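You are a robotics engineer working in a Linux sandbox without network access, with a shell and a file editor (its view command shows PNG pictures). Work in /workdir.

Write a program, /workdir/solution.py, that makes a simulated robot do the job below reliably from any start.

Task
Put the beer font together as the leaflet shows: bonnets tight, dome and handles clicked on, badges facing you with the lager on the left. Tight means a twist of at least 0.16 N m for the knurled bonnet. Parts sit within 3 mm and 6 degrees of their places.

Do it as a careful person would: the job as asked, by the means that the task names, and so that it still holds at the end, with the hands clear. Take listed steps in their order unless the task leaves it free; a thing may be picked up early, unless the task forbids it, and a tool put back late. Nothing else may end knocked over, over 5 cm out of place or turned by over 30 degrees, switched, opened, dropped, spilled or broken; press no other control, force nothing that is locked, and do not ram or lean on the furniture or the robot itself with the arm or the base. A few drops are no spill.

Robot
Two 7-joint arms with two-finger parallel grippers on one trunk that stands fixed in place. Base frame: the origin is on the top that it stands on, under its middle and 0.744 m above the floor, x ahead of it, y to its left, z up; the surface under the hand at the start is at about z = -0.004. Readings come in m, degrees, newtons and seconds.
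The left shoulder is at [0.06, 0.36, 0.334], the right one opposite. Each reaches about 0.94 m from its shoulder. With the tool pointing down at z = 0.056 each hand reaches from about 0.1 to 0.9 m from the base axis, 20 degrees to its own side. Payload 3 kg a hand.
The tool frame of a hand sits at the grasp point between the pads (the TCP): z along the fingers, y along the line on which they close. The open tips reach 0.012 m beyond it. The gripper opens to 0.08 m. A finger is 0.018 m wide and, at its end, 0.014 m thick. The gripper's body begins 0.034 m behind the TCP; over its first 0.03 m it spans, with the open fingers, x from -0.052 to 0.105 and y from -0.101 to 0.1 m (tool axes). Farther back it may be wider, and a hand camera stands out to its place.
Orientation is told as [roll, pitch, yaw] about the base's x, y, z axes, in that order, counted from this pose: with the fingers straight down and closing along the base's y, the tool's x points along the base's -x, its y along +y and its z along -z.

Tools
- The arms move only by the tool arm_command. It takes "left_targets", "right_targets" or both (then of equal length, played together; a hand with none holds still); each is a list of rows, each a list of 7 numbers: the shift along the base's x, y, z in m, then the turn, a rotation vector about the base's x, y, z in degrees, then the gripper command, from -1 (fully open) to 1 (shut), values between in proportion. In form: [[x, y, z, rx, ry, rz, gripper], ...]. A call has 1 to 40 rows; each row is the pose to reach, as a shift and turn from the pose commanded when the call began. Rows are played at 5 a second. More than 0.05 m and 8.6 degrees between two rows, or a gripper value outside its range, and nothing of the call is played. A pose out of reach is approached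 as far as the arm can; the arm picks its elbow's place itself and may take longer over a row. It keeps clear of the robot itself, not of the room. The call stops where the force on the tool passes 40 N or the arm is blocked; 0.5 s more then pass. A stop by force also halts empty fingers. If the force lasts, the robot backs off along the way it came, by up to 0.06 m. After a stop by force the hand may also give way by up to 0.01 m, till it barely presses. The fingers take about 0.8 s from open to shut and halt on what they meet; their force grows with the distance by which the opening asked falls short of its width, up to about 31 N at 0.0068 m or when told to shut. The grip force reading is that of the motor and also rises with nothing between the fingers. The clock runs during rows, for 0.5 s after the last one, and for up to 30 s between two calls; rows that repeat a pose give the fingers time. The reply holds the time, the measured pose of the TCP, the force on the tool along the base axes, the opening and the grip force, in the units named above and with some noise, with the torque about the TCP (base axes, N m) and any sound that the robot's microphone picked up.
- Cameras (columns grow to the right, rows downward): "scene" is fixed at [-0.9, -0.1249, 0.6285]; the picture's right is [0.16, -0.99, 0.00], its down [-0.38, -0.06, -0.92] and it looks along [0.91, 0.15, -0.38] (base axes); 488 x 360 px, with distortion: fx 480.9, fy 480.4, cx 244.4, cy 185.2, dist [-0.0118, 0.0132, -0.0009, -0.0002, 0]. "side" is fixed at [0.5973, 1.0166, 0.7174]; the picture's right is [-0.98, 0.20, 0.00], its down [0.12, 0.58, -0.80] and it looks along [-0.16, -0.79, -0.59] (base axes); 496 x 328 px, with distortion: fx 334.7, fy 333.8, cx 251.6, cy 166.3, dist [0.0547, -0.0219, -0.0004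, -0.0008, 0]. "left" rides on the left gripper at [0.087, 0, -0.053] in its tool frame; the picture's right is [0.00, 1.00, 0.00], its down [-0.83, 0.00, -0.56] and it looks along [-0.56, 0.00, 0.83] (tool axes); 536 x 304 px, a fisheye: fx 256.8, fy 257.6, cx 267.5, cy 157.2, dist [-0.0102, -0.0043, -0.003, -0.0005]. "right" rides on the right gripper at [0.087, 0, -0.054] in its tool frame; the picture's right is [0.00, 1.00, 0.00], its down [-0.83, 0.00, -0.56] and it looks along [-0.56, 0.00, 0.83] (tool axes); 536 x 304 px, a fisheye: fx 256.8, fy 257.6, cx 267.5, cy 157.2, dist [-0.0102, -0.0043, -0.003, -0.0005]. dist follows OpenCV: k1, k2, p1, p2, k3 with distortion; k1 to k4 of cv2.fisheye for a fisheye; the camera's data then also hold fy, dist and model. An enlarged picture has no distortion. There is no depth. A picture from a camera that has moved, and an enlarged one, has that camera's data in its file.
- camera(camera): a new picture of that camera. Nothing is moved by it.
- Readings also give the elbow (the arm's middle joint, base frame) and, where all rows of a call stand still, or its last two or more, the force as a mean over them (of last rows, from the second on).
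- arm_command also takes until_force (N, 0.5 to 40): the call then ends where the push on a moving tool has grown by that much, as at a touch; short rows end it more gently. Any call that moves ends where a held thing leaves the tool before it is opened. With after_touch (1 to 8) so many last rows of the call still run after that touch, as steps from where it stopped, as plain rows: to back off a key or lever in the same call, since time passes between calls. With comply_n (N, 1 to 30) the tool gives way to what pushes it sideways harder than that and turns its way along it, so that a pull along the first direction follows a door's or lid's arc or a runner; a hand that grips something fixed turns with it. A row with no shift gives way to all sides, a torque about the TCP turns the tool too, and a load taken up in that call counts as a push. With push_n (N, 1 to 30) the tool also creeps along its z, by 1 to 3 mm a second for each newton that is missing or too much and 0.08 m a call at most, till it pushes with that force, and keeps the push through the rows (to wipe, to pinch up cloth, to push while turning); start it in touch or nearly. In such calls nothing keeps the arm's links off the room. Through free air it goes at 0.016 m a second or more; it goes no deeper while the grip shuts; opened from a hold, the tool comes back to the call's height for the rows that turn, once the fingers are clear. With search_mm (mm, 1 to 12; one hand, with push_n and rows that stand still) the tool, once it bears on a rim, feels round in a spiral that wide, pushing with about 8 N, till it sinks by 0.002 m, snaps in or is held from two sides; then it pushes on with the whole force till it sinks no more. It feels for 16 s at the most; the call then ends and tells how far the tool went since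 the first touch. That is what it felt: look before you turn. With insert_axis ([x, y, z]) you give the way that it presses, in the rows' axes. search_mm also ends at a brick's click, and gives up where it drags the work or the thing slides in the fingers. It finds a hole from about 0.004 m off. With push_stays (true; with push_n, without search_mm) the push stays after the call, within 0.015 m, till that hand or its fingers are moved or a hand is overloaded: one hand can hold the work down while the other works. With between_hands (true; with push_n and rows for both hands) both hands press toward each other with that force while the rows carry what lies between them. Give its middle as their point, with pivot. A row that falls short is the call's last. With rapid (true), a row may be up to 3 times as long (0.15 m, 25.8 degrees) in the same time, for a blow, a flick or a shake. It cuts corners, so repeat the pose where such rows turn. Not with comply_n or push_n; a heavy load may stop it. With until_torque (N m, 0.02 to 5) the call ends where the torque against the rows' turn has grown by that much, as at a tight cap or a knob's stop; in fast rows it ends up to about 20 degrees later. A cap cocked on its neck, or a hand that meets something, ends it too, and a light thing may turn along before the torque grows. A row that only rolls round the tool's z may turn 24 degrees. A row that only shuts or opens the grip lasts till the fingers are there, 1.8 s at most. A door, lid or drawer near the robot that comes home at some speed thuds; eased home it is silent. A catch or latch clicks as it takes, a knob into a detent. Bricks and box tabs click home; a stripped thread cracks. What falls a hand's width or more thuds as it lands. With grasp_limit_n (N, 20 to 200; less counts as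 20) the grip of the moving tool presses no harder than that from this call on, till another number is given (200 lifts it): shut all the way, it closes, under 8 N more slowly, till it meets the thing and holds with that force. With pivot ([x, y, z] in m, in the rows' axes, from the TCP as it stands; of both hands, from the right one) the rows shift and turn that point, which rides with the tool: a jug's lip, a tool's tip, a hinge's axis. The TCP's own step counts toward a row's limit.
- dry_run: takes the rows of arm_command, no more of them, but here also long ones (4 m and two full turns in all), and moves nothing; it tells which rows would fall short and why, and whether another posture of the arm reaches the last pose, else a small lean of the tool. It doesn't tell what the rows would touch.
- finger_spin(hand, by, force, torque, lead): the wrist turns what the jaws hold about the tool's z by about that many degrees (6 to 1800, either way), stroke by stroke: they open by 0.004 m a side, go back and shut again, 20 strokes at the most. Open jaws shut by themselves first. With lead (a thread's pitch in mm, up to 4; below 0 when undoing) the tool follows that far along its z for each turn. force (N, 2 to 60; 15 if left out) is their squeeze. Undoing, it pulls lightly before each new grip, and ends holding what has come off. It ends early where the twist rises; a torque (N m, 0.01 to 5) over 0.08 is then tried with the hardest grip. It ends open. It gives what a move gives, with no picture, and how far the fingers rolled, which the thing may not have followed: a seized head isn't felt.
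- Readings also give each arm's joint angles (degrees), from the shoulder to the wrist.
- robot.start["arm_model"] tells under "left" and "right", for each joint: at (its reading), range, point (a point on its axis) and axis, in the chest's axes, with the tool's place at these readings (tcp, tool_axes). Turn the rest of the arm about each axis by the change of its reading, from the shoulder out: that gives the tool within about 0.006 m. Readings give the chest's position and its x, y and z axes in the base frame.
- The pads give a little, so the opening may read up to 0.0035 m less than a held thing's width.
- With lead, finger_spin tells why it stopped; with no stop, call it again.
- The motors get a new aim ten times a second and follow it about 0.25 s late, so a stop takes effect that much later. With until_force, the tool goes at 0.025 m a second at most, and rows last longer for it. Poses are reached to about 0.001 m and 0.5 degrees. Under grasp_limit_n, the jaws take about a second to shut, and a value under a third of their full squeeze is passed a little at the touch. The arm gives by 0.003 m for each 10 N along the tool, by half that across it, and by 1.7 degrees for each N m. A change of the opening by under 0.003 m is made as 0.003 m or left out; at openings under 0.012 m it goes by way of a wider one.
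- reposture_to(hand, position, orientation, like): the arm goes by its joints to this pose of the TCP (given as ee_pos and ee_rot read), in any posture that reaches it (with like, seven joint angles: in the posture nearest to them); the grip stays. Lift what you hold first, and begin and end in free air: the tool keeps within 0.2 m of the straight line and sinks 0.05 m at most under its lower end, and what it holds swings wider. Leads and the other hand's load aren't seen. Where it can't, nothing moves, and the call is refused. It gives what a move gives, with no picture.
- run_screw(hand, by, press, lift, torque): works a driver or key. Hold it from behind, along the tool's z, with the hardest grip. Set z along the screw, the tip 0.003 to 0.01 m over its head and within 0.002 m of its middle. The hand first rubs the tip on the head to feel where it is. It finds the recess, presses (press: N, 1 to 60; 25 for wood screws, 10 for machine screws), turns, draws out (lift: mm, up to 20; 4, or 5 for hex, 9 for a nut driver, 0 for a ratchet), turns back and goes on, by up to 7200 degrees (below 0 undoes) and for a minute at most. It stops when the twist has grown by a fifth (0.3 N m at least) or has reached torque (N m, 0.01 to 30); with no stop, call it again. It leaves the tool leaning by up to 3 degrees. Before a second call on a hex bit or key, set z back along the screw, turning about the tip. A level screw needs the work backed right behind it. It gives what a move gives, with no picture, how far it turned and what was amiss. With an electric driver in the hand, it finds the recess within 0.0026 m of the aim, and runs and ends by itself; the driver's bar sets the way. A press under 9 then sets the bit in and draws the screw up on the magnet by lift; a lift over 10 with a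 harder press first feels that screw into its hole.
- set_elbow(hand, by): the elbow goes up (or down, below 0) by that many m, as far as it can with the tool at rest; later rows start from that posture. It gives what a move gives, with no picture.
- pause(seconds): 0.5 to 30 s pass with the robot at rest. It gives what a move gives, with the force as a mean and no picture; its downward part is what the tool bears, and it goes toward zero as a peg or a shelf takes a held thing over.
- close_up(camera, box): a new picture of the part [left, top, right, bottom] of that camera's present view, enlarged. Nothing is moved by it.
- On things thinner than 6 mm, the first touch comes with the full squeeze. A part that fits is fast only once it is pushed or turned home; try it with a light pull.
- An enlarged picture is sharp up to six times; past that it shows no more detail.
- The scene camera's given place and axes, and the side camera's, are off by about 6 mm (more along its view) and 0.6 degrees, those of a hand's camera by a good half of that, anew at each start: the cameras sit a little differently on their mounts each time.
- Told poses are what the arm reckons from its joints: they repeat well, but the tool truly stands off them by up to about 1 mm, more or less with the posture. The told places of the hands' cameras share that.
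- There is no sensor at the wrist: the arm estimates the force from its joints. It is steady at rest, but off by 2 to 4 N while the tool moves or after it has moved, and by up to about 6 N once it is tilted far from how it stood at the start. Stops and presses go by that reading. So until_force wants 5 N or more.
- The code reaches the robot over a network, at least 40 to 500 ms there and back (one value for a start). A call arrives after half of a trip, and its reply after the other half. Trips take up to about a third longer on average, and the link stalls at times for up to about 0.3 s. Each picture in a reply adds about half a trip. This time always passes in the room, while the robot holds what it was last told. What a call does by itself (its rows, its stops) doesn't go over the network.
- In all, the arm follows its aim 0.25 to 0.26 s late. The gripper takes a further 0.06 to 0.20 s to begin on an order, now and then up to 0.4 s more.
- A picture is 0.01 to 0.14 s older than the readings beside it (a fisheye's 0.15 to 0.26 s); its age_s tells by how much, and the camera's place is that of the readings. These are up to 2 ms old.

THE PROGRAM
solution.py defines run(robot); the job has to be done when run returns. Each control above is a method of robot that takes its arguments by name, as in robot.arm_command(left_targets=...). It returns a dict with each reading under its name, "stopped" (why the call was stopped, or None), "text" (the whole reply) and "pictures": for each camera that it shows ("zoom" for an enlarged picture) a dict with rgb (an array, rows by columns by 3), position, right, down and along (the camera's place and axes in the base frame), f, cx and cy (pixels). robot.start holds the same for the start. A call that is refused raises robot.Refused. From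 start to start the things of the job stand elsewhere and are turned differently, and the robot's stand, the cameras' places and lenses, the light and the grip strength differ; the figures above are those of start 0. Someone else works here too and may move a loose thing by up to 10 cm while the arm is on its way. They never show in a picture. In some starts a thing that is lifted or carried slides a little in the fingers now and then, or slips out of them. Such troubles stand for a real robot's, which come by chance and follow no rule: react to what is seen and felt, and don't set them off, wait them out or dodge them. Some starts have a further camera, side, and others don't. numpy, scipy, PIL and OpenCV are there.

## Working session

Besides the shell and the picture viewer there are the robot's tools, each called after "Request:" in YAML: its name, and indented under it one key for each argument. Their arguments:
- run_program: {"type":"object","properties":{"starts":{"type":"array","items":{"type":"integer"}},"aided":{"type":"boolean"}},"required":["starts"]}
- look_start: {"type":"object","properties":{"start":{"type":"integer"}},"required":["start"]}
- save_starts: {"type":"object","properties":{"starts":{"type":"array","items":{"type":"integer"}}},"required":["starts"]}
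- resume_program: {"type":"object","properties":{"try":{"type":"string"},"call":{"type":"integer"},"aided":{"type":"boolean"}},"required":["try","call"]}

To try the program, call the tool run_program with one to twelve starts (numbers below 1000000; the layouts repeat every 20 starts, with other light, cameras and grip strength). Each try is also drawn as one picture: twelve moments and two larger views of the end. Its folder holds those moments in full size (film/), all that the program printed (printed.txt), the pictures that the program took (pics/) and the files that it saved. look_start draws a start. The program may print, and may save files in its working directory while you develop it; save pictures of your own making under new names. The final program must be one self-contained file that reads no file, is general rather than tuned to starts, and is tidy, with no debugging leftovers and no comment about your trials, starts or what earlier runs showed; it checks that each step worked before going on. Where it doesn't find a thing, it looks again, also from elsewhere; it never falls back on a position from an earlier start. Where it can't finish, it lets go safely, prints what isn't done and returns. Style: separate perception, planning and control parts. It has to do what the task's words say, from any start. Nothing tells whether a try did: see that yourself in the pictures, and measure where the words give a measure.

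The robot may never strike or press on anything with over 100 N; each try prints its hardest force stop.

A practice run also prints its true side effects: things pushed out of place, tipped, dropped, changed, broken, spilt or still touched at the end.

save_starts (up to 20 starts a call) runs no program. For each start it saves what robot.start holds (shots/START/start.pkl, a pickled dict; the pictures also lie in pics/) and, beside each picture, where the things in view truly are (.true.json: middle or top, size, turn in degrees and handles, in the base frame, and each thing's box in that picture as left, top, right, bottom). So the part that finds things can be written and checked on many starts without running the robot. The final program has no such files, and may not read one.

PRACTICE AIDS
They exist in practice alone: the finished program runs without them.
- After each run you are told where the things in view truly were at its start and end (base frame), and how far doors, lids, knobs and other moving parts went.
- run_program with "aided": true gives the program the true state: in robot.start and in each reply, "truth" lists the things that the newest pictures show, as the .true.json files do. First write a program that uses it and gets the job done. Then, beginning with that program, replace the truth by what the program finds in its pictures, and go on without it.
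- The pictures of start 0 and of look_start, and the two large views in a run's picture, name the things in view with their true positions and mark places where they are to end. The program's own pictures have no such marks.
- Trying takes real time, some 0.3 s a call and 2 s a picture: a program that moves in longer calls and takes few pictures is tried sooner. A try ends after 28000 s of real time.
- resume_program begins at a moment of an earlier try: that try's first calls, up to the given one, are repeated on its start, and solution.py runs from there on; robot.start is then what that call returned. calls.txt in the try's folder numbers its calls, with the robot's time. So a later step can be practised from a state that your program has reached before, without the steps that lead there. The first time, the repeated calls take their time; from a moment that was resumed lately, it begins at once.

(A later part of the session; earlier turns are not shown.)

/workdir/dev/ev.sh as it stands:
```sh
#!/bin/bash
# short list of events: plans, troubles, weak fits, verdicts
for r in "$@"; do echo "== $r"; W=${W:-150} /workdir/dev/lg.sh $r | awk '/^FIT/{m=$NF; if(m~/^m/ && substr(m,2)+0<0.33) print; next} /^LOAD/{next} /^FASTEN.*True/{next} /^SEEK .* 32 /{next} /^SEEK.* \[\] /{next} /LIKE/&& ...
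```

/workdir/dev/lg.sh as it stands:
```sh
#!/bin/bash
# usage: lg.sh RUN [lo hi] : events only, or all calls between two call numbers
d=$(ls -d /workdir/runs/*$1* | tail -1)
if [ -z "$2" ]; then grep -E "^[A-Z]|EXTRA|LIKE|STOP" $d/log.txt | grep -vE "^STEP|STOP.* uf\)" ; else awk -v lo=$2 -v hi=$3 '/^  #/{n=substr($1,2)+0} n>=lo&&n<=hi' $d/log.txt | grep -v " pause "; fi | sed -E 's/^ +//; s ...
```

```bash
cd /workdir; dev/ev.sh 029_start16 029_start17 | cut -c1-140
```

```text
== 029_start16
CHOOSE @66 drip tray (right,tilt,0,-0.0,0.07,0.017) 1s
ENTER drip tray True [-0.39 0.03 0.36] T[0.4 0.8 -0.2]
SEEN drip tray (True,[-0.73,0.22,-0.3],T[0.5 -0.5 0.4])
CHOOSE @109 drip grid (right,tilt,28,1.12,1.34,0.029) 3s
ENTER drip grid True [-0.09 0.89 -0.06] T[0.3 0.3 0.1]
FIT10 seen_on_seat grid [0.21 0.86 0.18] [0.12 -0.15 0.15] s1.000 g0.01>0.21 m0.21
SEEN drip grid (True,[0.02,-0.92,-0.06],T[0.4 1. 0.1])
CHOOSE @155 left seal (right,tilt,0,0.0,0.64,0.028) 2s
FIT12 check_load seal [-0.13 0.73 -0.12] [1.19 -0.1 -0.02] s0.988 g0.26>0.32 m0.32
SETBACK the right arm has no room
CHOOSE @179 left seal (right,tilt,0,0.0,0.8,0.028) 2s
ENTER left seal True [-0.22 0.3 3.71] T[0.1 0.8 0.4]
SEEN left seal (False,[2.45,-0.58,4.43],T[-1.9 2. -2.3] tilt 13/9)
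MEND seal right 0.0 0.6891932021913314
SEEN left seal (True,[-0.13,1.04,0.89],T[0.6 0.7 0.5] tilt 13/10)
CHOOSE @216 left piston (right,tilt,0,0.0,0.16,0.025) 2s
ENTER left piston True [1.43 1.62 -3.18] T[-0.1 -0.6 1.4]
SEEN left piston (True,[-0.19,-0.42,-0.06],T[1. -0. -0.5])
CHOOSE @251 left bonnet (left,tilt,0,0.0,0.14,0.046) 3s
ENTER left bonnet True [0.45 -0.24 6.31] T[-0.4 -1.4 0.1]
#278 finge l by=1800 force=15 torque=0.3 lead=1.5 [355.9,151.4,207.5] F [1.7,2.3,-1.1] w 47.6 0.1  EXTRA {fingers rolled: 1030.0,strokes: 7}
SEEN left bonnet (True,[-0.09,-0.25,-1.21],T[0.2 -1.4 0.2])
CHOOSE @291 right seal (left,tilt,0,0.0,2.13,0.028) 2s
REFUSED reposture_to left [7. -8. 17. 147. 57. 20. 26.] [0.53 0.17 0.26] it found no way there; nothing moved
ENTER right seal True [0.54 -0.08 2.99] T[0.4 -2.1 -0.6]
SEEN right seal (True,[-0.43,-0.68,2.39],T[1.1 -1.6 -0.])
CHOOSE @326 right piston (left,tilt,0,0.0,0.07,0.025) 1s
ENTER right piston True [0.92 -1.86 -3.96] T[0.6 -0.6 2.5]
SEEN right piston (False,[0.26,2.04,-0.7],T[0.7 -2.2 0.5])
MEND piston left 0.0 0.17254906908599893
SEEN right piston (False,[-1.02,1.06,-1.17],T[1.8 -1. 0.4])
#371 l 13x[0.0,0.0,-20.0] uf=30 [345.5,34.0,221.6] F [4.6,1.8,-1.3] w 10.9 23.0  STOP row 12 (left hand): the force on the tool passed its l
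#372 l 3x[0.0,0.0,0.0] [345.2,34.1,220.4] F [1.7,-0.3,-1.2] w 25.0 0.0  EXTRA {stops so far: 1,the hardest at 42 N}
#373 l 4x[-0.3,0.1,33.8] [344.8,34.5,254.3] F [1.3,1.1,-2.1] w 25.0 0.0  EXTRA {stops so far: 1,the hardest at 42 N}
#374 pause l [344.9,34.4,254.1] F [1.4,1.2,-1.9] w 25.0 0.0  EXTRA {stops so far: 1,the hardest at 42 N}
#376 l 4x[0.0,0.0,40.0] [344.7,34.5,294.1] F [1.0,-0.5,-2.2] w 25.0 0.1  EXTRA {stops so far: 1,the hardest at 42 N}
#377 pause l [344.7,34.5,294.0] F [0.9,-0.5,-2.2] w 25.0 0.0  EXTRA {stops so far: 1,the hardest at 42 N}
SEEN right piston (True,[0.2,-0.37,-0.32],T[1.2 -0.2 -0.5])
CHOOSE @378 right bonnet (left,tilt,0,0.0,0.18,0.046) 1s
#379 l 3x[0.0,0.0,0.0] [344.7,34.5,294.0] F [1.0,-0.6,-2.3] w 45.8 0.0  EXTRA {stops so far: 1,the hardest at 42 N}
#380 repos l [446.6,156.4,328.6] F [1.1,-0.7,1.1] w 45.8 0.0 [12,-19,16,139,3,60,24]  EXTRA {stops so far: 1,the hardest at 42 N}
#381 repos l [469.8,284.6,101.9] F [1.5,1.8,-0.7] w 45.8 0.1 [-20,7,28,153,-5,21,44]  EXTRA {stops so far: 1,the hardest at 42 N}
#382 pause l [469.9,284.5,101.9] F [1.5,1.8,-0.5] w 45.8 0.0  EXTRA {stops so far: 1,the hardest at 42 N}
#384 l 5x[-0.5,-0.6,-49.9] uf=12 [469.0,283.9,52.2] F [1.3,0.4,0.7] w 45.8 0.0  EXTRA {stops so far: 1,the hardest at 42 N}
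#385 pause l [468.9,284.0,52.0] F [1.3,0.3,0.6] w 45.8 0.1  EXTRA {stops so far: 1,the hardest at 42 N}
#387 l 1x[0.7,-1.7,-1.3] [470.0,283.1,50.8] F [0.6,-1.1,2.0] w 45.8 0.1  EXTRA {stops so far: 1,the hardest at 42 N}
#388 l 8x[-0.0,-0.3,-36.0] uf=7 [469.8,282.4,14.1] F [1.2,0.0,1.6] w 45.8 0.1  EXTRA {stops so far: 1,the hardest at 42 N}
#389 l 3x[0.0,0.0,0.0] grasp_limit_n=200 [469.8,282.3,14.3] F [1.2,-0.3,1.7] w 31.4 23.1  EXTRA {stops so far: 1,the hardest at 42 N}
#390 l 4x[0.0,-0.5,35.0] [469.4,281.7,49.9] F [1.1,0.4,-0.1] w 31.4 22.7  EXTRA {stops so far: 1,the hardest at 42 N}
#391 l 4x[0.0,0.4,40.0] [469.1,282.1,89.7] F [2.2,1.6,-2.7] w 31.4 22.7  EXTRA {stops so far: 1,the hardest at 42 N}
#392 pause l [469.4,281.9,89.7] F [2.1,1.5,-2.7] w 31.4 23.4  EXTRA {stops so far: 1,the hardest at 42 N}
#394 repos l [470.4,222.6,277.8] F [0.0,1.4,-2.9] w 31.4 23.6 [0,-16,20,144,3,52,-17]  EXTRA {stops so far: 1,the hardest at 42 N}
#395 repos l [344.8,34.5,314.8] F [2.3,1.6,-1.4] w 31.4 23.2 [48,-19,1,142,1,57,-177]  EXTRA {stops so far: 1,the hardest at 42 N}
#396 pause l [344.8,34.6,314.8] F [2.2,1.6,-1.4] w 31.4 23.0  EXTRA {stops so far: 1,the hardest at 42 N}
#398 l 4x[-0.6,0.6,-39.9] uf=12 [343.8,35.7,275.0] F [0.3,-0.3,-1.8] w 31.4 22.8  EXTRA {stops so far: 1,the hardest at 42 N}
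#399 pause l [343.9,35.7,275.3] F [0.2,-0.2,-1.9] w 31.4 22.5  EXTRA {stops so far: 1,the hardest at 42 N}
#402 l 3x[1.0,-0.2,-27.3] uf=12 [345.3,34.8,247.9] F [0.8,0.7,-1.3] w 31.4 22.7  EXTRA {stops so far: 1,the hardest at 42 N}
ENTER right bonnet True [0.43 -0.21 6.22] T[-0.3 -0.2 0.1]
#404 finge l by=1800 force=15 torque=0.3 lead=1.5 [345.8,34.9,205.7] F [0.6,1.2,-2.5] w 48.4 0.2  EXTRA {stops so far: 1,the hardest at 42 N
#406 l 5x[0.8,-0.2,0.0] [345.5,35.0,202.7] F [0.5,0.9,-0.6] w 48.7 0.0  EXTRA {stops so far: 1,the hardest at 42 N}
#407 l 2x[0.0,0.0,0.0] [345.5,35.0,202.7] F [0.5,1.3,0.0] w 48.7 0.1  EXTRA {stops so far: 1,the hardest at 42 N}
#408 l 2x[0.0,0.0,0.0] [345.3,34.8,202.9] F [0.3,2.2,-1.4] w 48.7 0.0  EXTRA {stops so far: 1,the hardest at 42 N}
#409 l 3x[0.0,0.0,0.0] [345.5,34.9,203.1] F [1.4,3.3,-1.4] w 31.4 23.4  EXTRA {stops so far: 1,the hardest at 42 N}
#411 l 3x[0.0,0.0,0.0] [345.7,34.7,203.0] F [2.2,2.0,-0.5] w 46.6 0.1  EXTRA {stops so far: 1,the hardest at 42 N}
#412 l 4x[0.3,0.4,35.0] [345.9,34.6,238.2] F [2.4,0.8,2.0] w 46.6 0.0  EXTRA {stops so far: 1,the hardest at 42 N}
#413 pause l [345.8,34.5,238.0] F [2.4,0.6,2.1] w 46.6 0.1  EXTRA {stops so far: 1,the hardest at 42 N}
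#415 l 4x[0.0,0.0,40.0] [345.8,35.0,278.4] F [0.2,2.4,-0.4] w 46.6 0.1  EXTRA {stops so far: 1,the hardest at 42 N}
#416 pause l [345.8,35.0,278.1] F [0.1,2.3,-0.5] w 46.6 0.1  EXTRA {stops so far: 1,the hardest at 42 N}
SEEN right bonnet (True,[0.54,0.29,0.38],T[-0.4 -0.6 0.6])
CHOOSE @417 dome (left,tilt,0,0.0,1.73,0.063) 1s
#418 l 3x[0.0,0.0,0.0] [345.9,35.0,278.1] F [0.2,2.4,-0.5] w 62.6 0.0  EXTRA {stops so far: 1,the hardest at 42 N}
#419 repos l [488.1,310.6,226.2] F [-0.7,0.4,0.4] w 62.6 0.0 [60,-22,-59,151,-8,37,-23]  EXTRA {stops so far: 1,the hardest at 42 N}
#420 repos l [329.1,479.1,106.3] F [0.2,1.4,0.4] w 62.6 0.1 [91,43,-94,168,74,45,58]  EXTRA {stops so far: 1,the hardest at 42 N}
#421 pause l [329.2,479.0,106.2] F [0.2,1.4,0.3] w 62.6 0.1  EXTRA {stops so far: 1,the hardest at 42 N}
#423 l 5x[-0.1,0.2,-50.1] uf=12 [329.6,479.6,55.9] F [1.1,-0.1,0.0] w 62.6 0.0  EXTRA {stops so far: 1,the hardest at 42 N}
#424 pause l [329.4,479.4,55.9] F [1.1,-0.1,-0.1] w 62.6 0.0  EXTRA {stops so far: 1,the hardest at 42 N}
#426 l 1x[2.5,-0.4,-0.6] [331.6,478.8,55.7] F [0.3,0.2,-0.4] w 62.6 0.0  EXTRA {stops so far: 1,the hardest at 42 N}
#427 l 8x[-0.2,0.3,-36.0] uf=7 [331.7,478.9,19.1] F [1.6,1.5,-1.1] w 62.6 0.0  EXTRA {stops so far: 1,the hardest at 42 N}
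#428 l 3x[0.0,0.0,0.0] grasp_limit_n=200 [331.6,478.8,19.1] F [1.6,1.5,0.1] w 48.0 22.3  EXTRA {stops so far: 1,the hardest at 42 N}
#429 l 4x[0.2,-0.3,35.0] [332.0,478.0,54.9] F [-1.2,1.0,-2.1] w 48.0 23.0  EXTRA {stops so far: 1,the hardest at 42 N}
#430 l 4x[0.2,-0.3,40.0] [331.9,477.9,94.7] F [0.3,0.6,-2.3] w 48.0 22.7  EXTRA {stops so far: 1,the hardest at 42 N}
#431 pause l [331.9,477.9,94.6] F [0.2,0.6,-2.3] w 48.0 23.1  EXTRA {stops so far: 1,the hardest at 42 N}
#433 repos l [406.2,509.1,144.6] F [-0.6,0.3,-0.5] w 48.0 22.6 [81,41,-94,156,61,48,65]  EXTRA {stops so far: 1,the hardest at 42 N}
REFUSED reposture_to left [51. -2. -24. 100. 15. 97. -76.] [0.48 0.09 0.47] it found no way there; nothing moved
#434 repos l [468.8,368.7,123.7] F [-0.7,0.3,-3.5] w 48.0 23.1 [73,28,-76,142,48,59,31]  EXTRA {stops so far: 1,the hardest at 42 N}
#435 repos l [501.3,232.0,177.8] F [0.8,2.6,-3.4] w 48.0 22.8 [67,20,-61,127,39,73,-6]  EXTRA {stops so far: 1,the hardest at 42 N}
#436 repos l [506.8,132.8,302.2] F [1.2,2.5,-2.2] w 48.0 23.2 [56,8,-39,114,26,84,-40]  EXTRA {stops so far: 1,the hardest at 42 N}
#437 repos l [478.2,88.2,468.2] F [-0.8,0.3,-4.3] w 48.0 22.7 [58,-2,-31,99,15,98,-76]  EXTRA {stops so far: 1,the hardest at 42 N}
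#438 repos l [421.3,86.0,308.9] F [-0.1,-1.0,-1.1] w 48.0 22.9 [34,-14,3,138,1,57,-139]  EXTRA {stops so far: 1,the hardest at 42 N}
#439 pause l [421.4,85.9,309.0] F [-0.1,-1.0,-1.2] w 48.0 22.4  EXTRA {stops so far: 1,the hardest at 42 N}
#441 l 4x[-0.7,0.1,-39.7] uf=12 [420.4,86.1,269.9] F [0.4,0.6,-2.0] w 48.0 23.2  EXTRA {stops so far: 1,the hardest at 42 N}
#442 pause l [420.5,86.1,269.6] F [0.5,0.6,-2.0] w 48.0 23.2  EXTRA {stops so far: 1,the hardest at 42 N}
#445 l 3x[1.6,0.7,-26.3] uf=12 [421.6,86.9,243.2] F [0.5,-0.3,0.5] w 48.0 23.4  EXTRA {stops so far: 1,the hardest at 42 N}
ENTER dome True [0.03 0.04 1.04] T[-0.6 -0.8 -0.4]
#447 l 1x[0.0,0.0,0.0] [422.2,86.8,233.6] F [1.8,1.0,0.8] w 48.0 22.4  EXTRA {stops so far: 1,the hardest at 42 N}
#449 l 3x[0.0,0.0,0.0] [423.5,87.1,225.0] F [0.9,-0.6,-0.4] w 63.0 0.0  EXTRA {stops so far: 1,the hardest at 42 N}
#450 l 5x[1.5,0.1,46.4] [422.8,86.9,259.9] F [-0.3,0.1,-0.4] w 63.0 0.0  EXTRA {stops so far: 1,the hardest at 42 N}
#451 pause l [422.9,86.9,259.7] F [-0.1,0.0,-0.4] w 63.0 0.1  EXTRA {stops so far: 1,the hardest at 42 N}
#453 l 4x[0.0,0.0,40.0] [422.8,86.9,299.8] F [1.4,3.7,-2.2] w 63.0 0.0  EXTRA {stops so far: 1,the hardest at 42 N}
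#454 pause l [422.9,86.8,299.5] F [1.4,3.6,-2.3] w 63.0 0.1  EXTRA {stops so far: 1,the hardest at 42 N}
SEEN dome (True,[-0.12,0.1,-0.5],T[-0.6 -0.9 0.])
CHOOSE @455 lager badge (left,tilt,0,0.0,0.2,0.022) 0s
#456 l 3x[0.0,0.0,0.0] [422.9,86.8,299.5] F [1.5,3.7,-2.3] w 21.4 0.1  EXTRA {stops so far: 1,the hardest at 42 N}
#457 repos l [385.9,-82.1,248.2] F [0.5,0.3,0.3] w 21.4 0.1 [48,6,6,124,-2,50,-60]  EXTRA {stops so far: 1,the hardest at 42 N}
#458 repos l [352.2,-132.0,140.3] F [0.6,3.1,-0.8] w 21.4 0.0 [53,20,6,122,-4,38,-33]  EXTRA {stops so far: 1,the hardest at 42 N}
#459 pause l [352.3,-131.7,140.4] F [0.5,3.0,-0.9] w 21.4 0.0  EXTRA {stops so far: 1,the hardest at 42 N}
#461 l 5x[-0.6,1.2,-49.9] uf=12 [351.3,-130.9,90.7] F [-0.3,1.8,-0.4] w 21.4 0.0  EXTRA {stops so far: 1,the hardest at 42 N}
#462 pause l [351.2,-130.7,90.7] F [-0.2,1.8,-0.4] w 21.4 0.2  EXTRA {stops so far: 1,the hardest at 42 N}
#464 l 8x[-0.1,1.0,-35.9] uf=7 [351.6,-129.4,54.2] F [-1.0,0.6,-1.0] w 21.4 0.1  EXTRA {stops so far: 1,the hardest at 42 N}
#465 l 3x[0.0,0.0,0.0] grasp_limit_n=200 [351.7,-129.3,54.3] F [-1.1,0.6,-0.6] w 7.4 23.1  EXTRA {stops so far: 1,the hardest at 42 N}
#466 l 4x[-0.2,-0.1,35.0] [351.1,-129.0,89.7] F [-0.4,0.8,-2.0] w 7.4 23.4  EXTRA {stops so far: 1,the hardest at 42 N}
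#467 l 5x[-0.1,-0.5,40.0] [351.0,-129.5,129.9] F [2.1,0.4,-1.0] w 7.4 22.9  EXTRA {stops so far: 1,the hardest at 42 N}
#468 pause l [351.0,-129.6,129.6] F [2.2,0.4,-0.8] w 7.4 23.3  EXTRA {stops so far: 1,the hardest at 42 N}
#470 repos l [351.0,-129.7,269.0] F [1.1,0.6,-1.4] w 7.4 23.1 [50,8,9,118,-2,55,-34]  EXTRA {stops so far: 1,the hardest at 42 N}
#471 repos l [426.0,145.8,323.6] F [0.3,0.7,-0.9] w 7.4 22.7 [41,-21,-10,142,-4,59,-61]  EXTRA {stops so far: 1,the hardest at 42 N}
#472 pause l [426.1,145.5,323.5] F [-0.4,0.8,-1.3] w 7.4 22.6  EXTRA {stops so far: 1,the hardest at 42 N}
#474 l 4x[0.1,-0.2,-40.0] uf=12 [426.3,145.1,283.6] F [1.7,2.0,-0.2] w 7.4 23.1  EXTRA {stops so far: 1,the hardest at 42 N}
#475 pause l [426.3,145.0,283.9] F [1.7,2.1,-0.3] w 7.4 22.8  EXTRA {stops so far: 1,the hardest at 42 N}
#478 l 3x[0.1,0.7,-26.0] uf=12 [426.3,146.0,257.7] F [0.5,1.0,-0.4] w 7.4 23.0  EXTRA {stops so far: 1,the hardest at 42 N}
ENTER lager badge True [0.75 -0.44 0.02] T[-0. -1.5 -0.3]
#480 l 2x[-0.4,0.3,1.0] [426.0,146.4,244.2] F [0.2,2.3,-2.3] w 7.4 22.9  EXTRA {stops so far: 1,the hardest at 42 N}
#481 l 3x[0.0,0.0,0.0] [426.0,146.3,244.2] F [0.1,2.4,-2.2] w 22.6 0.0  EXTRA {stops so far: 1,the hardest at 42 N}
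#482 l 4x[-0.4,0.2,34.9] [425.8,146.4,279.8] F [0.3,2.0,-1.6] w 22.6 0.1  EXTRA {stops so far: 1,the hardest at 42 N}
#483 pause l [425.7,146.5,279.3] F [0.1,2.0,-2.0] w 22.6 0.1  EXTRA {stops so far: 1,the hardest at 42 N}
#485 l 4x[0.0,0.0,40.0] [425.4,146.4,319.4] F [2.1,1.7,-0.2] w 22.6 0.1  EXTRA {stops so far: 1,the hardest at 42 N}
#486 pause l [425.5,146.4,319.2] F [2.1,1.6,-0.1] w 22.6 0.1  EXTRA {stops so far: 1,the hardest at 42 N}
SEEN lager badge (True,[-0.42,1.16,0.95],T[1. -2.7 -1.1])
CHOOSE @487 cider badge (left,tilt,0,0.0,0.13,0.022) 0s
#488 l 3x[0.0,0.0,0.0] [425.5,146.4,319.2] F [2.0,1.7,0.0] w 22.6 0.0  EXTRA {stops so far: 1,the hardest at 42 N}
#489 repos l [342.9,-224.7,139.8] F [1.0,1.0,-1.0] w 22.6 0.0 [59,31,5,104,-4,45,-28]  EXTRA {stops so far: 1,the hardest at 42 N}
#490 pause l [342.9,-224.6,139.9] F [1.3,1.1,-0.9] w 22.6 0.1  EXTRA {stops so far: 1,the hardest at 42 N}
#492 l 5x[0.1,0.6,-49.6] uf=12 [342.9,-223.9,90.5] F [2.8,2.4,-0.1] w 22.6 0.0  EXTRA {stops so far: 1,the hardest at 42 N}
#493 pause l [342.9,-224.0,90.7] F [2.8,2.4,0.1] w 22.6 0.0  EXTRA {stops so far: 1,the hardest at 42 N}
#495 l 1x[-0.0,1.0,0.4] [343.5,-223.2,90.8] F [2.7,1.8,-0.7] w 22.6 0.1  EXTRA {stops so far: 1,the hardest at 42 N}
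#496 l 8x[0.1,0.3,-36.0] uf=7 [342.6,-222.8,55.2] F [1.6,2.3,-1.0] w 22.6 0.0  EXTRA {stops so far: 1,the hardest at 42 N}
#497 l 3x[0.0,0.0,0.0] grasp_limit_n=200 [343.3,-223.1,54.8] F [1.3,2.7,-1.6] w 7.4 22.7  EXTRA {stops so far: 1,the hardest at 42 N}
#498 l 4x[0.1,-0.1,35.0] [342.9,-222.7,89.5] F [-0.1,2.0,-0.9] w 7.4 22.7  EXTRA {stops so far: 1,the hardest at 42 N}
#499 l 4x[-0.1,-0.3,40.0] [343.3,-222.8,129.7] F [1.2,2.5,-1.8] w 7.4 23.2  EXTRA {stops so far: 1,the hardest at 42 N}
#500 pause l [343.2,-223.0,129.5] F [1.1,2.5,-1.8] w 7.4 22.9  EXTRA {stops so far: 1,the hardest at 42 N}
#502 repos l [416.1,30.4,324.4] F [0.1,0.6,-1.6] w 7.4 22.9 [43,-10,0,130,-2,60,-51]  EXTRA {stops so far: 1,the hardest at 42 N}
#503 pause l [416.0,30.4,324.3] F [0.1,0.7,-1.2] w 7.4 22.5  EXTRA {stops so far: 1,the hardest at 42 N}
#505 l 4x[-0.5,0.2,-39.8] uf=12 [415.5,30.9,284.4] F [1.9,-1.1,-0.2] w 7.4 23.1  EXTRA {stops so far: 1,the hardest at 42 N}
#506 pause l [415.5,30.9,284.7] F [1.8,-1.0,-0.1] w 7.4 23.0  EXTRA {stops so far: 1,the hardest at 42 N}
#509 l 3x[0.1,0.3,-25.4] uf=12 [415.5,31.0,259.2] F [1.1,0.8,-2.0] w 7.4 22.7  EXTRA {stops so far: 1,the hardest at 42 N}
ENTER cider badge True [-0.05 -0.88 -1.46] T[0.2 -0.1 1.8]
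#511 l 2x[0.1,0.5,1.0] [415.6,31.0,244.7] F [0.7,-2.4,-1.6] w 7.4 23.2  EXTRA {stops so far: 1,the hardest at 42 N}
#512 l 3x[0.0,0.0,0.0] [415.5,31.0,244.6] F [0.5,-0.6,-1.8] w 22.6 0.1  EXTRA {stops so far: 1,the hardest at 42 N}
#513 l 4x[-0.3,-0.7,35.1] [415.3,30.8,279.8] F [0.8,-0.4,0.3] w 22.6 0.2  EXTRA {stops so far: 1,the hardest at 42 N}
#514 pause l [415.4,30.8,279.6] F [0.7,-0.4,0.3] w 22.6 0.0  EXTRA {stops so far: 1,the hardest at 42 N}
#516 l 4x[0.0,0.0,40.0] [415.2,31.0,320.2] F [0.2,-0.1,-1.8] w 22.6 0.0  EXTRA {stops so far: 1,the hardest at 42 N}
#517 pause l [415.2,30.9,319.7] F [0.1,0.2,-1.7] w 22.6 0.1  EXTRA {stops so far: 1,the hardest at 42 N}
SEEN cider badge (True,[-0.57,1.55,1.43],T[0.5 -2.1 -0.9])
CHOOSE @518 left handle (right,tilt,75,2.0,0.29,0.037) 8s
#519 r 3x[0.0,0.0,0.0] [146.0,-847.5,467.9] F [1.0,0.0,1.6] w 36.2 0.1  EXTRA {stops so far: 1,the hardest at 42 N}
#520 repos l [384.4,737.5,429.7] F [-1.0,-0.1,-0.2] w 22.6 0.2 [-46,-11,-3,117,-1,75,-12]  EXTRA {stops so far: 1,the hardest at 42 N}
#521 repos l [146.2,847.5,468.2] F [0.1,1.8,0.2] w 22.6 0.1 [-81,-12,1,112,0,80,0]  EXTRA {stops so far: 1,the hardest at 42 N}
#522 repos r [529.2,-340.5,193.6] F [1.3,1.4,0.6] w 36.2 0.2 [-40,9,45,130,-14,60,-113]  EXTRA {stops so far: 1,the hardest at 42 N}
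#523 repos r [526.2,-54.5,100.9] F [1.7,3.0,1.9] w 36.2 0.1 [-18,43,53,114,-36,58,-140]  EXTRA {stops so far: 1,the hardest at 42 N}
#524 pause r [526.2,-54.4,100.8] F [1.7,2.9,1.9] w 36.2 0.1  EXTRA {stops so far: 1,the hardest at 42 N}
#526 r 5x[-10.9,-1.7,-49.0] uf=12 [515.4,-55.1,51.9] F [2.3,2.3,0.9] w 36.2 0.0  EXTRA {stops so far: 1,the hardest at 42 N}
#527 pause r [515.4,-55.1,51.9] F [2.2,2.4,0.9] w 36.2 0.0  EXTRA {stops so far: 1,the hardest at 42 N}
#529 r 1x[1.7,-0.5,0.1] [517.0,-55.1,52.4] F [0.8,1.8,-0.3] w 36.2 0.1  EXTRA {stops so far: 1,the hardest at 42 N}
#530 r 8x[-7.3,-2.1,-35.2] uf=7 [509.7,-57.2,16.6] F [0.6,2.2,0.3] w 36.2 0.0  EXTRA {stops so far: 1,the hardest at 42 N}
#531 r 3x[0.0,0.0,0.0] grasp_limit_n=200 [509.6,-57.3,16.5] F [0.5,2.2,0.2] w 21.8 23.2  EXTRA {stops so far: 1,the hardest at 42 N}
#532 r 4x[-0.4,-0.1,35.0] [509.2,-57.5,51.8] F [0.4,2.8,0.1] w 21.8 22.9  EXTRA {stops so far: 1,the hardest at 42 N}
#533 r 4x[8.1,2.3,39.1] [517.9,-55.2,90.8] F [1.8,1.9,0.6] w 21.8 23.4  EXTRA {stops so far: 1,the hardest at 42 N}
#534 pause r [517.6,-55.0,90.5] F [1.8,2.0,0.7] w 21.8 22.5  EXTRA {stops so far: 1,the hardest at 42 N}
#536 repos r [481.8,146.4,500.1] F [1.9,1.9,0.2] w 21.8 22.6 [46,8,18,97,-65,73,-106]  EXTRA {stops so far: 1,the hardest at 42 N}
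#538 pause r [351.3,122.2,341.4] F [0.1,1.3,-1.7] w 21.8 23.1  EXTRA {stops so far: 1,the hardest at 42 N}
#540 r 5x[-2.7,29.4,-39.5] uf=12 [348.0,151.4,302.1] F [0.6,1.2,-1.1] w 21.8 23.0  EXTRA {stops so far: 1,the hardest at 42 N}
#541 pause r [348.1,151.2,302.0] F [0.7,1.2,-1.1] w 21.8 22.6  EXTRA {stops so far: 1,the hardest at 42 N}
#544 r 3x[1.0,-1.1,-26.0] uf=12 [349.2,150.0,275.7] F [0.2,0.5,-0.9] w 21.8 23.3  EXTRA {stops so far: 1,the hardest at 42 N}
ENTER left handle True [-0.09 -0.16 1.24] T[0.4 0.5 -1.2]
#546 r 1x[0.0,0.0,0.0] [349.4,150.7,257.1] F [-0.5,4.2,-0.6] w 21.8 23.1  EXTRA {stops so far: 1,the hardest at 42 N}
#548 r 3x[0.0,0.0,0.0] [349.2,151.2,250.3] F [-1.1,2.5,-1.3] w 37.3 0.0  EXTRA {stops so far: 1,the hardest at 42 N}
#549 r 4x[-33.7,-3.0,9.2] [315.5,147.1,259.8] F [1.5,2.8,-1.8] w 37.3 0.0  EXTRA {stops so far: 1,the hardest at 42 N}
#550 pause r [315.7,147.2,259.5] F [1.5,2.7,-1.7] w 37.3 0.0  EXTRA {stops so far: 1,the hardest at 42 N}
#552 r 4x[0.0,0.0,40.0] [315.4,146.9,299.3] F [1.6,1.2,-1.6] w 37.3 0.1  EXTRA {stops so far: 1,the hardest at 42 N}
#553 pause r [315.4,147.0,299.3] F [1.7,1.2,-1.6] w 37.3 0.1  EXTRA {stops so far: 1,the hardest at 42 N}
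SEEN left handle (True,[-0.6,-0.26,0.56],T[0.9 0.5 -1.5])
CHOOSE @554 right handle (right,tilt,90,2.15,0.13,0.037) 2s
#555 r 3x[0.0,0.0,0.0] [315.4,147.0,299.3] F [1.6,1.2,-1.7] w 37.3 0.1  EXTRA {stops so far: 1,the hardest at 42 N}
#556 repos r [435.1,-80.1,367.7] F [1.7,2.6,-1.0] w 37.3 0.2 [28,-12,11,125,-7,73,30]  EXTRA {stops so far: 1,the hardest at 42 N}
#557 repos r [492.8,-162.4,99.9] F [2.6,2.6,1.0] w 37.3 0.0 [20,14,4,142,6,26,71]  EXTRA {stops so far: 1,the hardest at 42 N}
#558 pause r [493.0,-162.2,100.2] F [2.8,2.6,1.5] w 37.3 0.0  EXTRA {stops so far: 1,the hardest at 42 N}
#560 r 5x[-1.5,2.4,-49.5] uf=12 [491.4,-159.7,50.8] F [2.3,1.4,1.7] w 37.3 0.1  EXTRA {stops so far: 1,the hardest at 42 N}
#561 pause r [491.5,-159.9,50.9] F [2.2,1.4,1.6] w 37.3 0.0  EXTRA {stops so far: 1,the hardest at 42 N}
#563 r 1x[0.5,1.0,0.2] [491.8,-158.6,50.9] F [1.5,2.1,1.1] w 37.3 0.0  EXTRA {stops so far: 1,the hardest at 42 N}
#564 r 8x[-1.1,1.4,-36.0] uf=7 [491.0,-157.5,15.2] F [1.3,1.2,2.0] w 37.3 0.0  EXTRA {stops so far: 1,the hardest at 42 N}
#565 r 3x[0.0,0.0,0.0] grasp_limit_n=200 [491.0,-157.5,15.3] F [1.3,1.2,2.1] w 21.8 22.7  EXTRA {stops so far: 1,the hardest at 42 N}
#566 r 4x[-0.0,0.2,35.0] [490.7,-157.8,49.9] F [2.1,1.5,0.9] w 21.8 22.9  EXTRA {stops so far: 1,the hardest at 42 N}
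#567 r 4x[1.3,-1.6,39.9] [492.3,-159.0,90.9] F [2.3,1.1,0.1] w 21.8 22.6  EXTRA {stops so far: 1,the hardest at 42 N}
#568 pause r [492.3,-159.0,90.6] F [2.2,1.1,0.0] w 21.8 23.2  EXTRA {stops so far: 1,the hardest at 42 N}
#570 repos r [342.2,-157.1,160.7] F [-0.4,0.7,0.7] w 21.8 23.0 [36,-10,4,158,-15,44,40]  EXTRA {stops so far: 1,the hardest at 42 N}
#571 repos r [337.3,7.0,341.2] F [0.6,2.9,-3.8] w 21.8 23.0 [69,-9,10,150,-94,85,-39]  EXTRA {stops so far: 1,the hardest at 42 N}
#572 pause r [337.4,6.7,340.9] F [1.0,3.3,-3.3] w 21.8 22.6  EXTRA {stops so far: 1,the hardest at 42 N}
#574 r 5x[2.5,29.7,-40.9] uf=12 [339.6,36.5,299.4] F [0.3,2.1,-0.9] w 21.8 23.2  EXTRA {stops so far: 1,the hardest at 42 N}
#575 pause r [339.6,36.3,299.6] F [0.4,2.2,-0.9] w 21.8 22.5  EXTRA {stops so far: 1,the hardest at 42 N}
#578 r 3x[0.0,-1.1,-25.7] uf=12 [339.6,35.5,274.0] F [0.8,3.4,-1.9] w 21.8 22.9  EXTRA {stops so far: 1,the hardest at 42 N}
ENTER right handle True [0.62 0.04 0.69] T[1. 0.2 -0.9]
#580 r 1x[0.0,0.0,0.0] [340.3,35.7,255.5] F [1.0,2.9,0.4] w 21.8 23.3  EXTRA {stops so far: 1,the hardest at 42 N}
#582 r 3x[0.0,0.0,0.0] [340.6,36.1,243.2] F [0.6,3.8,-1.3] w 37.7 0.0  EXTRA {stops so far: 1,the hardest at 42 N}
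#583 r 4x[-34.8,3.4,8.0] [305.1,39.3,243.8] F [-0.4,3.6,-1.6] w 37.7 0.1  EXTRA {stops so far: 1,the hardest at 42 N}
#584 pause r [305.4,39.1,243.6] F [-0.4,3.6,-1.5] w 37.7 0.1  EXTRA {stops so far: 1,the hardest at 42 N}
#586 r 4x[0.0,0.0,40.0] [304.9,38.6,283.2] F [-1.0,3.3,-2.0] w 37.7 0.1  EXTRA {stops so far: 1,the hardest at 42 N}
#587 pause r [304.9,38.8,283.1] F [-1.0,3.3,-2.1] w 37.7 0.1  EXTRA {stops so far: 1,the hardest at 42 N}
SEEN right handle (True,[-0.55,0.04,-0.03],T[1.2 0.2 -1.2])
#589 repos r [305.6,38.4,342.6] F [0.3,1.2,-2.6] w 37.7 0.1 [70,-5,15,146,-90,88,-40]  EXTRA {stops so far: 1,the hardest at 42 N}
#590 repos r [491.2,-210.0,366.1] F [-2.6,3.7,-3.7] w 37.7 0.2 [35,-6,9,135,-67,90,-32]  EXTRA {stops so far: 1,the hardest at 42 N}
#591 repos r [146.2,-848.0,468.1] F [1.3,1.5,0.8] w 37.7 0.0 [-80,-12,0,112,0,80,0]  EXTRA {stops so far: 1,the hardest at 42 N}
== 029_start17
CHOOSE @66 drip tray (right,tilt,0,-0.0,0.07,0.017) 6s
SETBACK the right arm finds no way
CHOOSE @98 drip tray (right,tilt,0,-0.0,0.27,0.017) 7s
FIT6 check_load tray [-0.08 -0.89 -0.54] [-0.32 0.1 0.01] s1.001 g0.07>0.31 m0.31
REFUSED reposture_to right [33. 34. 54. 144. 114. -30. -173.] [0.15 -0.04 0.05] it found no way there; nothing moved
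#133 r 3x[0.0,0.0,0.0] push_n=10 search_mm=4 insert_axis=[0,0,-1] [221.2,-123.2,22.3] F [1.6,-1.4,-0.1] w 3.1 23.4  STOP row 3 (right hand):
ENTER drip tray True [-0.66 1.05 -0.03] T[-1.2 -2.1 1.1]
SEEN drip tray (True,[-0.98,0.3,-0.39],T[-1.1 -1.3 0.5])
SHIFT grid 8.920049723886505 (right,(-0.0),[0.16,0.15,-0.])
CHOOSE @144 drip grid (right,tilt,0,-0.0,5.14,0.031) 11s
REFUSED reposture_to right [-5. -14. 11. 162. 45. -6. 75.] [0.52 -0.4 0.26] it found no way there; nothing moved
CHOOSE @179 drip grid (left,tilt,40,1.6,0.48,0.031) 6s
#216 l 3x[0.0,0.0,0.0] push_n=10 search_mm=4 insert_axis=[0,0,-1] [266.1,-123.9,41.1] F [-2.3,-3.1,0.9] w 16.7 24.3  STOP row 3 (left hand):
ENTER drip grid True [1.38 -2.14 -0.89] T[-0. 0.7 0.8]
SEEN drip grid (True,[1.05,-0.75,-0.25],T[-0.4 0.3 0.1])
CHOOSE @227 left seal (left,tilt,0,0.0,0.24,0.031) 1s
SETBACK the left arm has no room
CHOOSE @252 left seal (left,tilt,0,0.0,0.25,0.031) 2s
SETBACK the left arm has no room
CHOOSE @275 left seal (left,tilt,0,0.0,0.33,0.031) 2s
SETBACK the left arm has no room
CHOOSE @298 left seal (left,tilt,0,0.0,0.32,0.031) 1s
SETBACK the left arm has no room
CHOOSE @321 left seal (left,tilt,0,0.0,0.34,0.031) 1s
SETBACK the left arm has no room
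CHOOSE @344 left seal (left,tilt,0,0.0,0.31,0.031) 2s
ENTER left seal True [-0.31 -0.3 1.72] T[-0.4 1.1 0.3]
SEEN left seal (True,[0.72,0.17,0.64],T[-1.7 0.6 1.5])
CHOOSE @375 left piston (right,tilt,15,0.6,0.26,0.027) 4s
ENTER left piston True [1.38 1.93 1.83] T[-0.8 -1.9 1.9]
SEEN left piston (True,[-0.22,-0.64,0.29],T[-0.8 0.6 0.5])
CHOOSE @409 left bonnet (right,tilt,0,0.0,0.12,0.051) 3s
ENTER left bonnet True [-0.25 0.11 3.96] T[-0. 0.2 0.8]
#435 finge r by=1800 force=15 torque=0.3 lead=1.5 [297.1,-50.9,233.7] F [0.1,-0.1,4.4] w 54.4 0.1  EXTRA {fingers rolled: 940.0,strokes: 6}
SEEN left bonnet (True,[0.2,-0.23,-0.88],T[-0.4 0.7 1.])
CHOOSE @448 right seal (left,tilt,0,0.0,0.45,0.031) 2s
SETBACK the left arm has no room
CHOOSE @475 right seal (left,tilt,0,0.0,0.34,0.031) 1s
#487 l 5x[2.1,0.5,39.9] [116.0,-85.8,87.1] F [1.3,0.0,-1.5] w 0.0 7.1  STOP row 5 (left hand): the held thing left the tool; the commanded p
SETBACK stopped in row 5 (left hand): the held thing left the tool; the commanded pose is now the measured one
SETBACK the seal has slipped out of the fingers
SEEK seal 8 [(0.85,[137.0,-92.0,3.0],1.0)] 2s
CHOOSE @501 right seal (left,tilt,0,0.0,0.25,0.031) 1s
SETBACK the left arm has no room
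```

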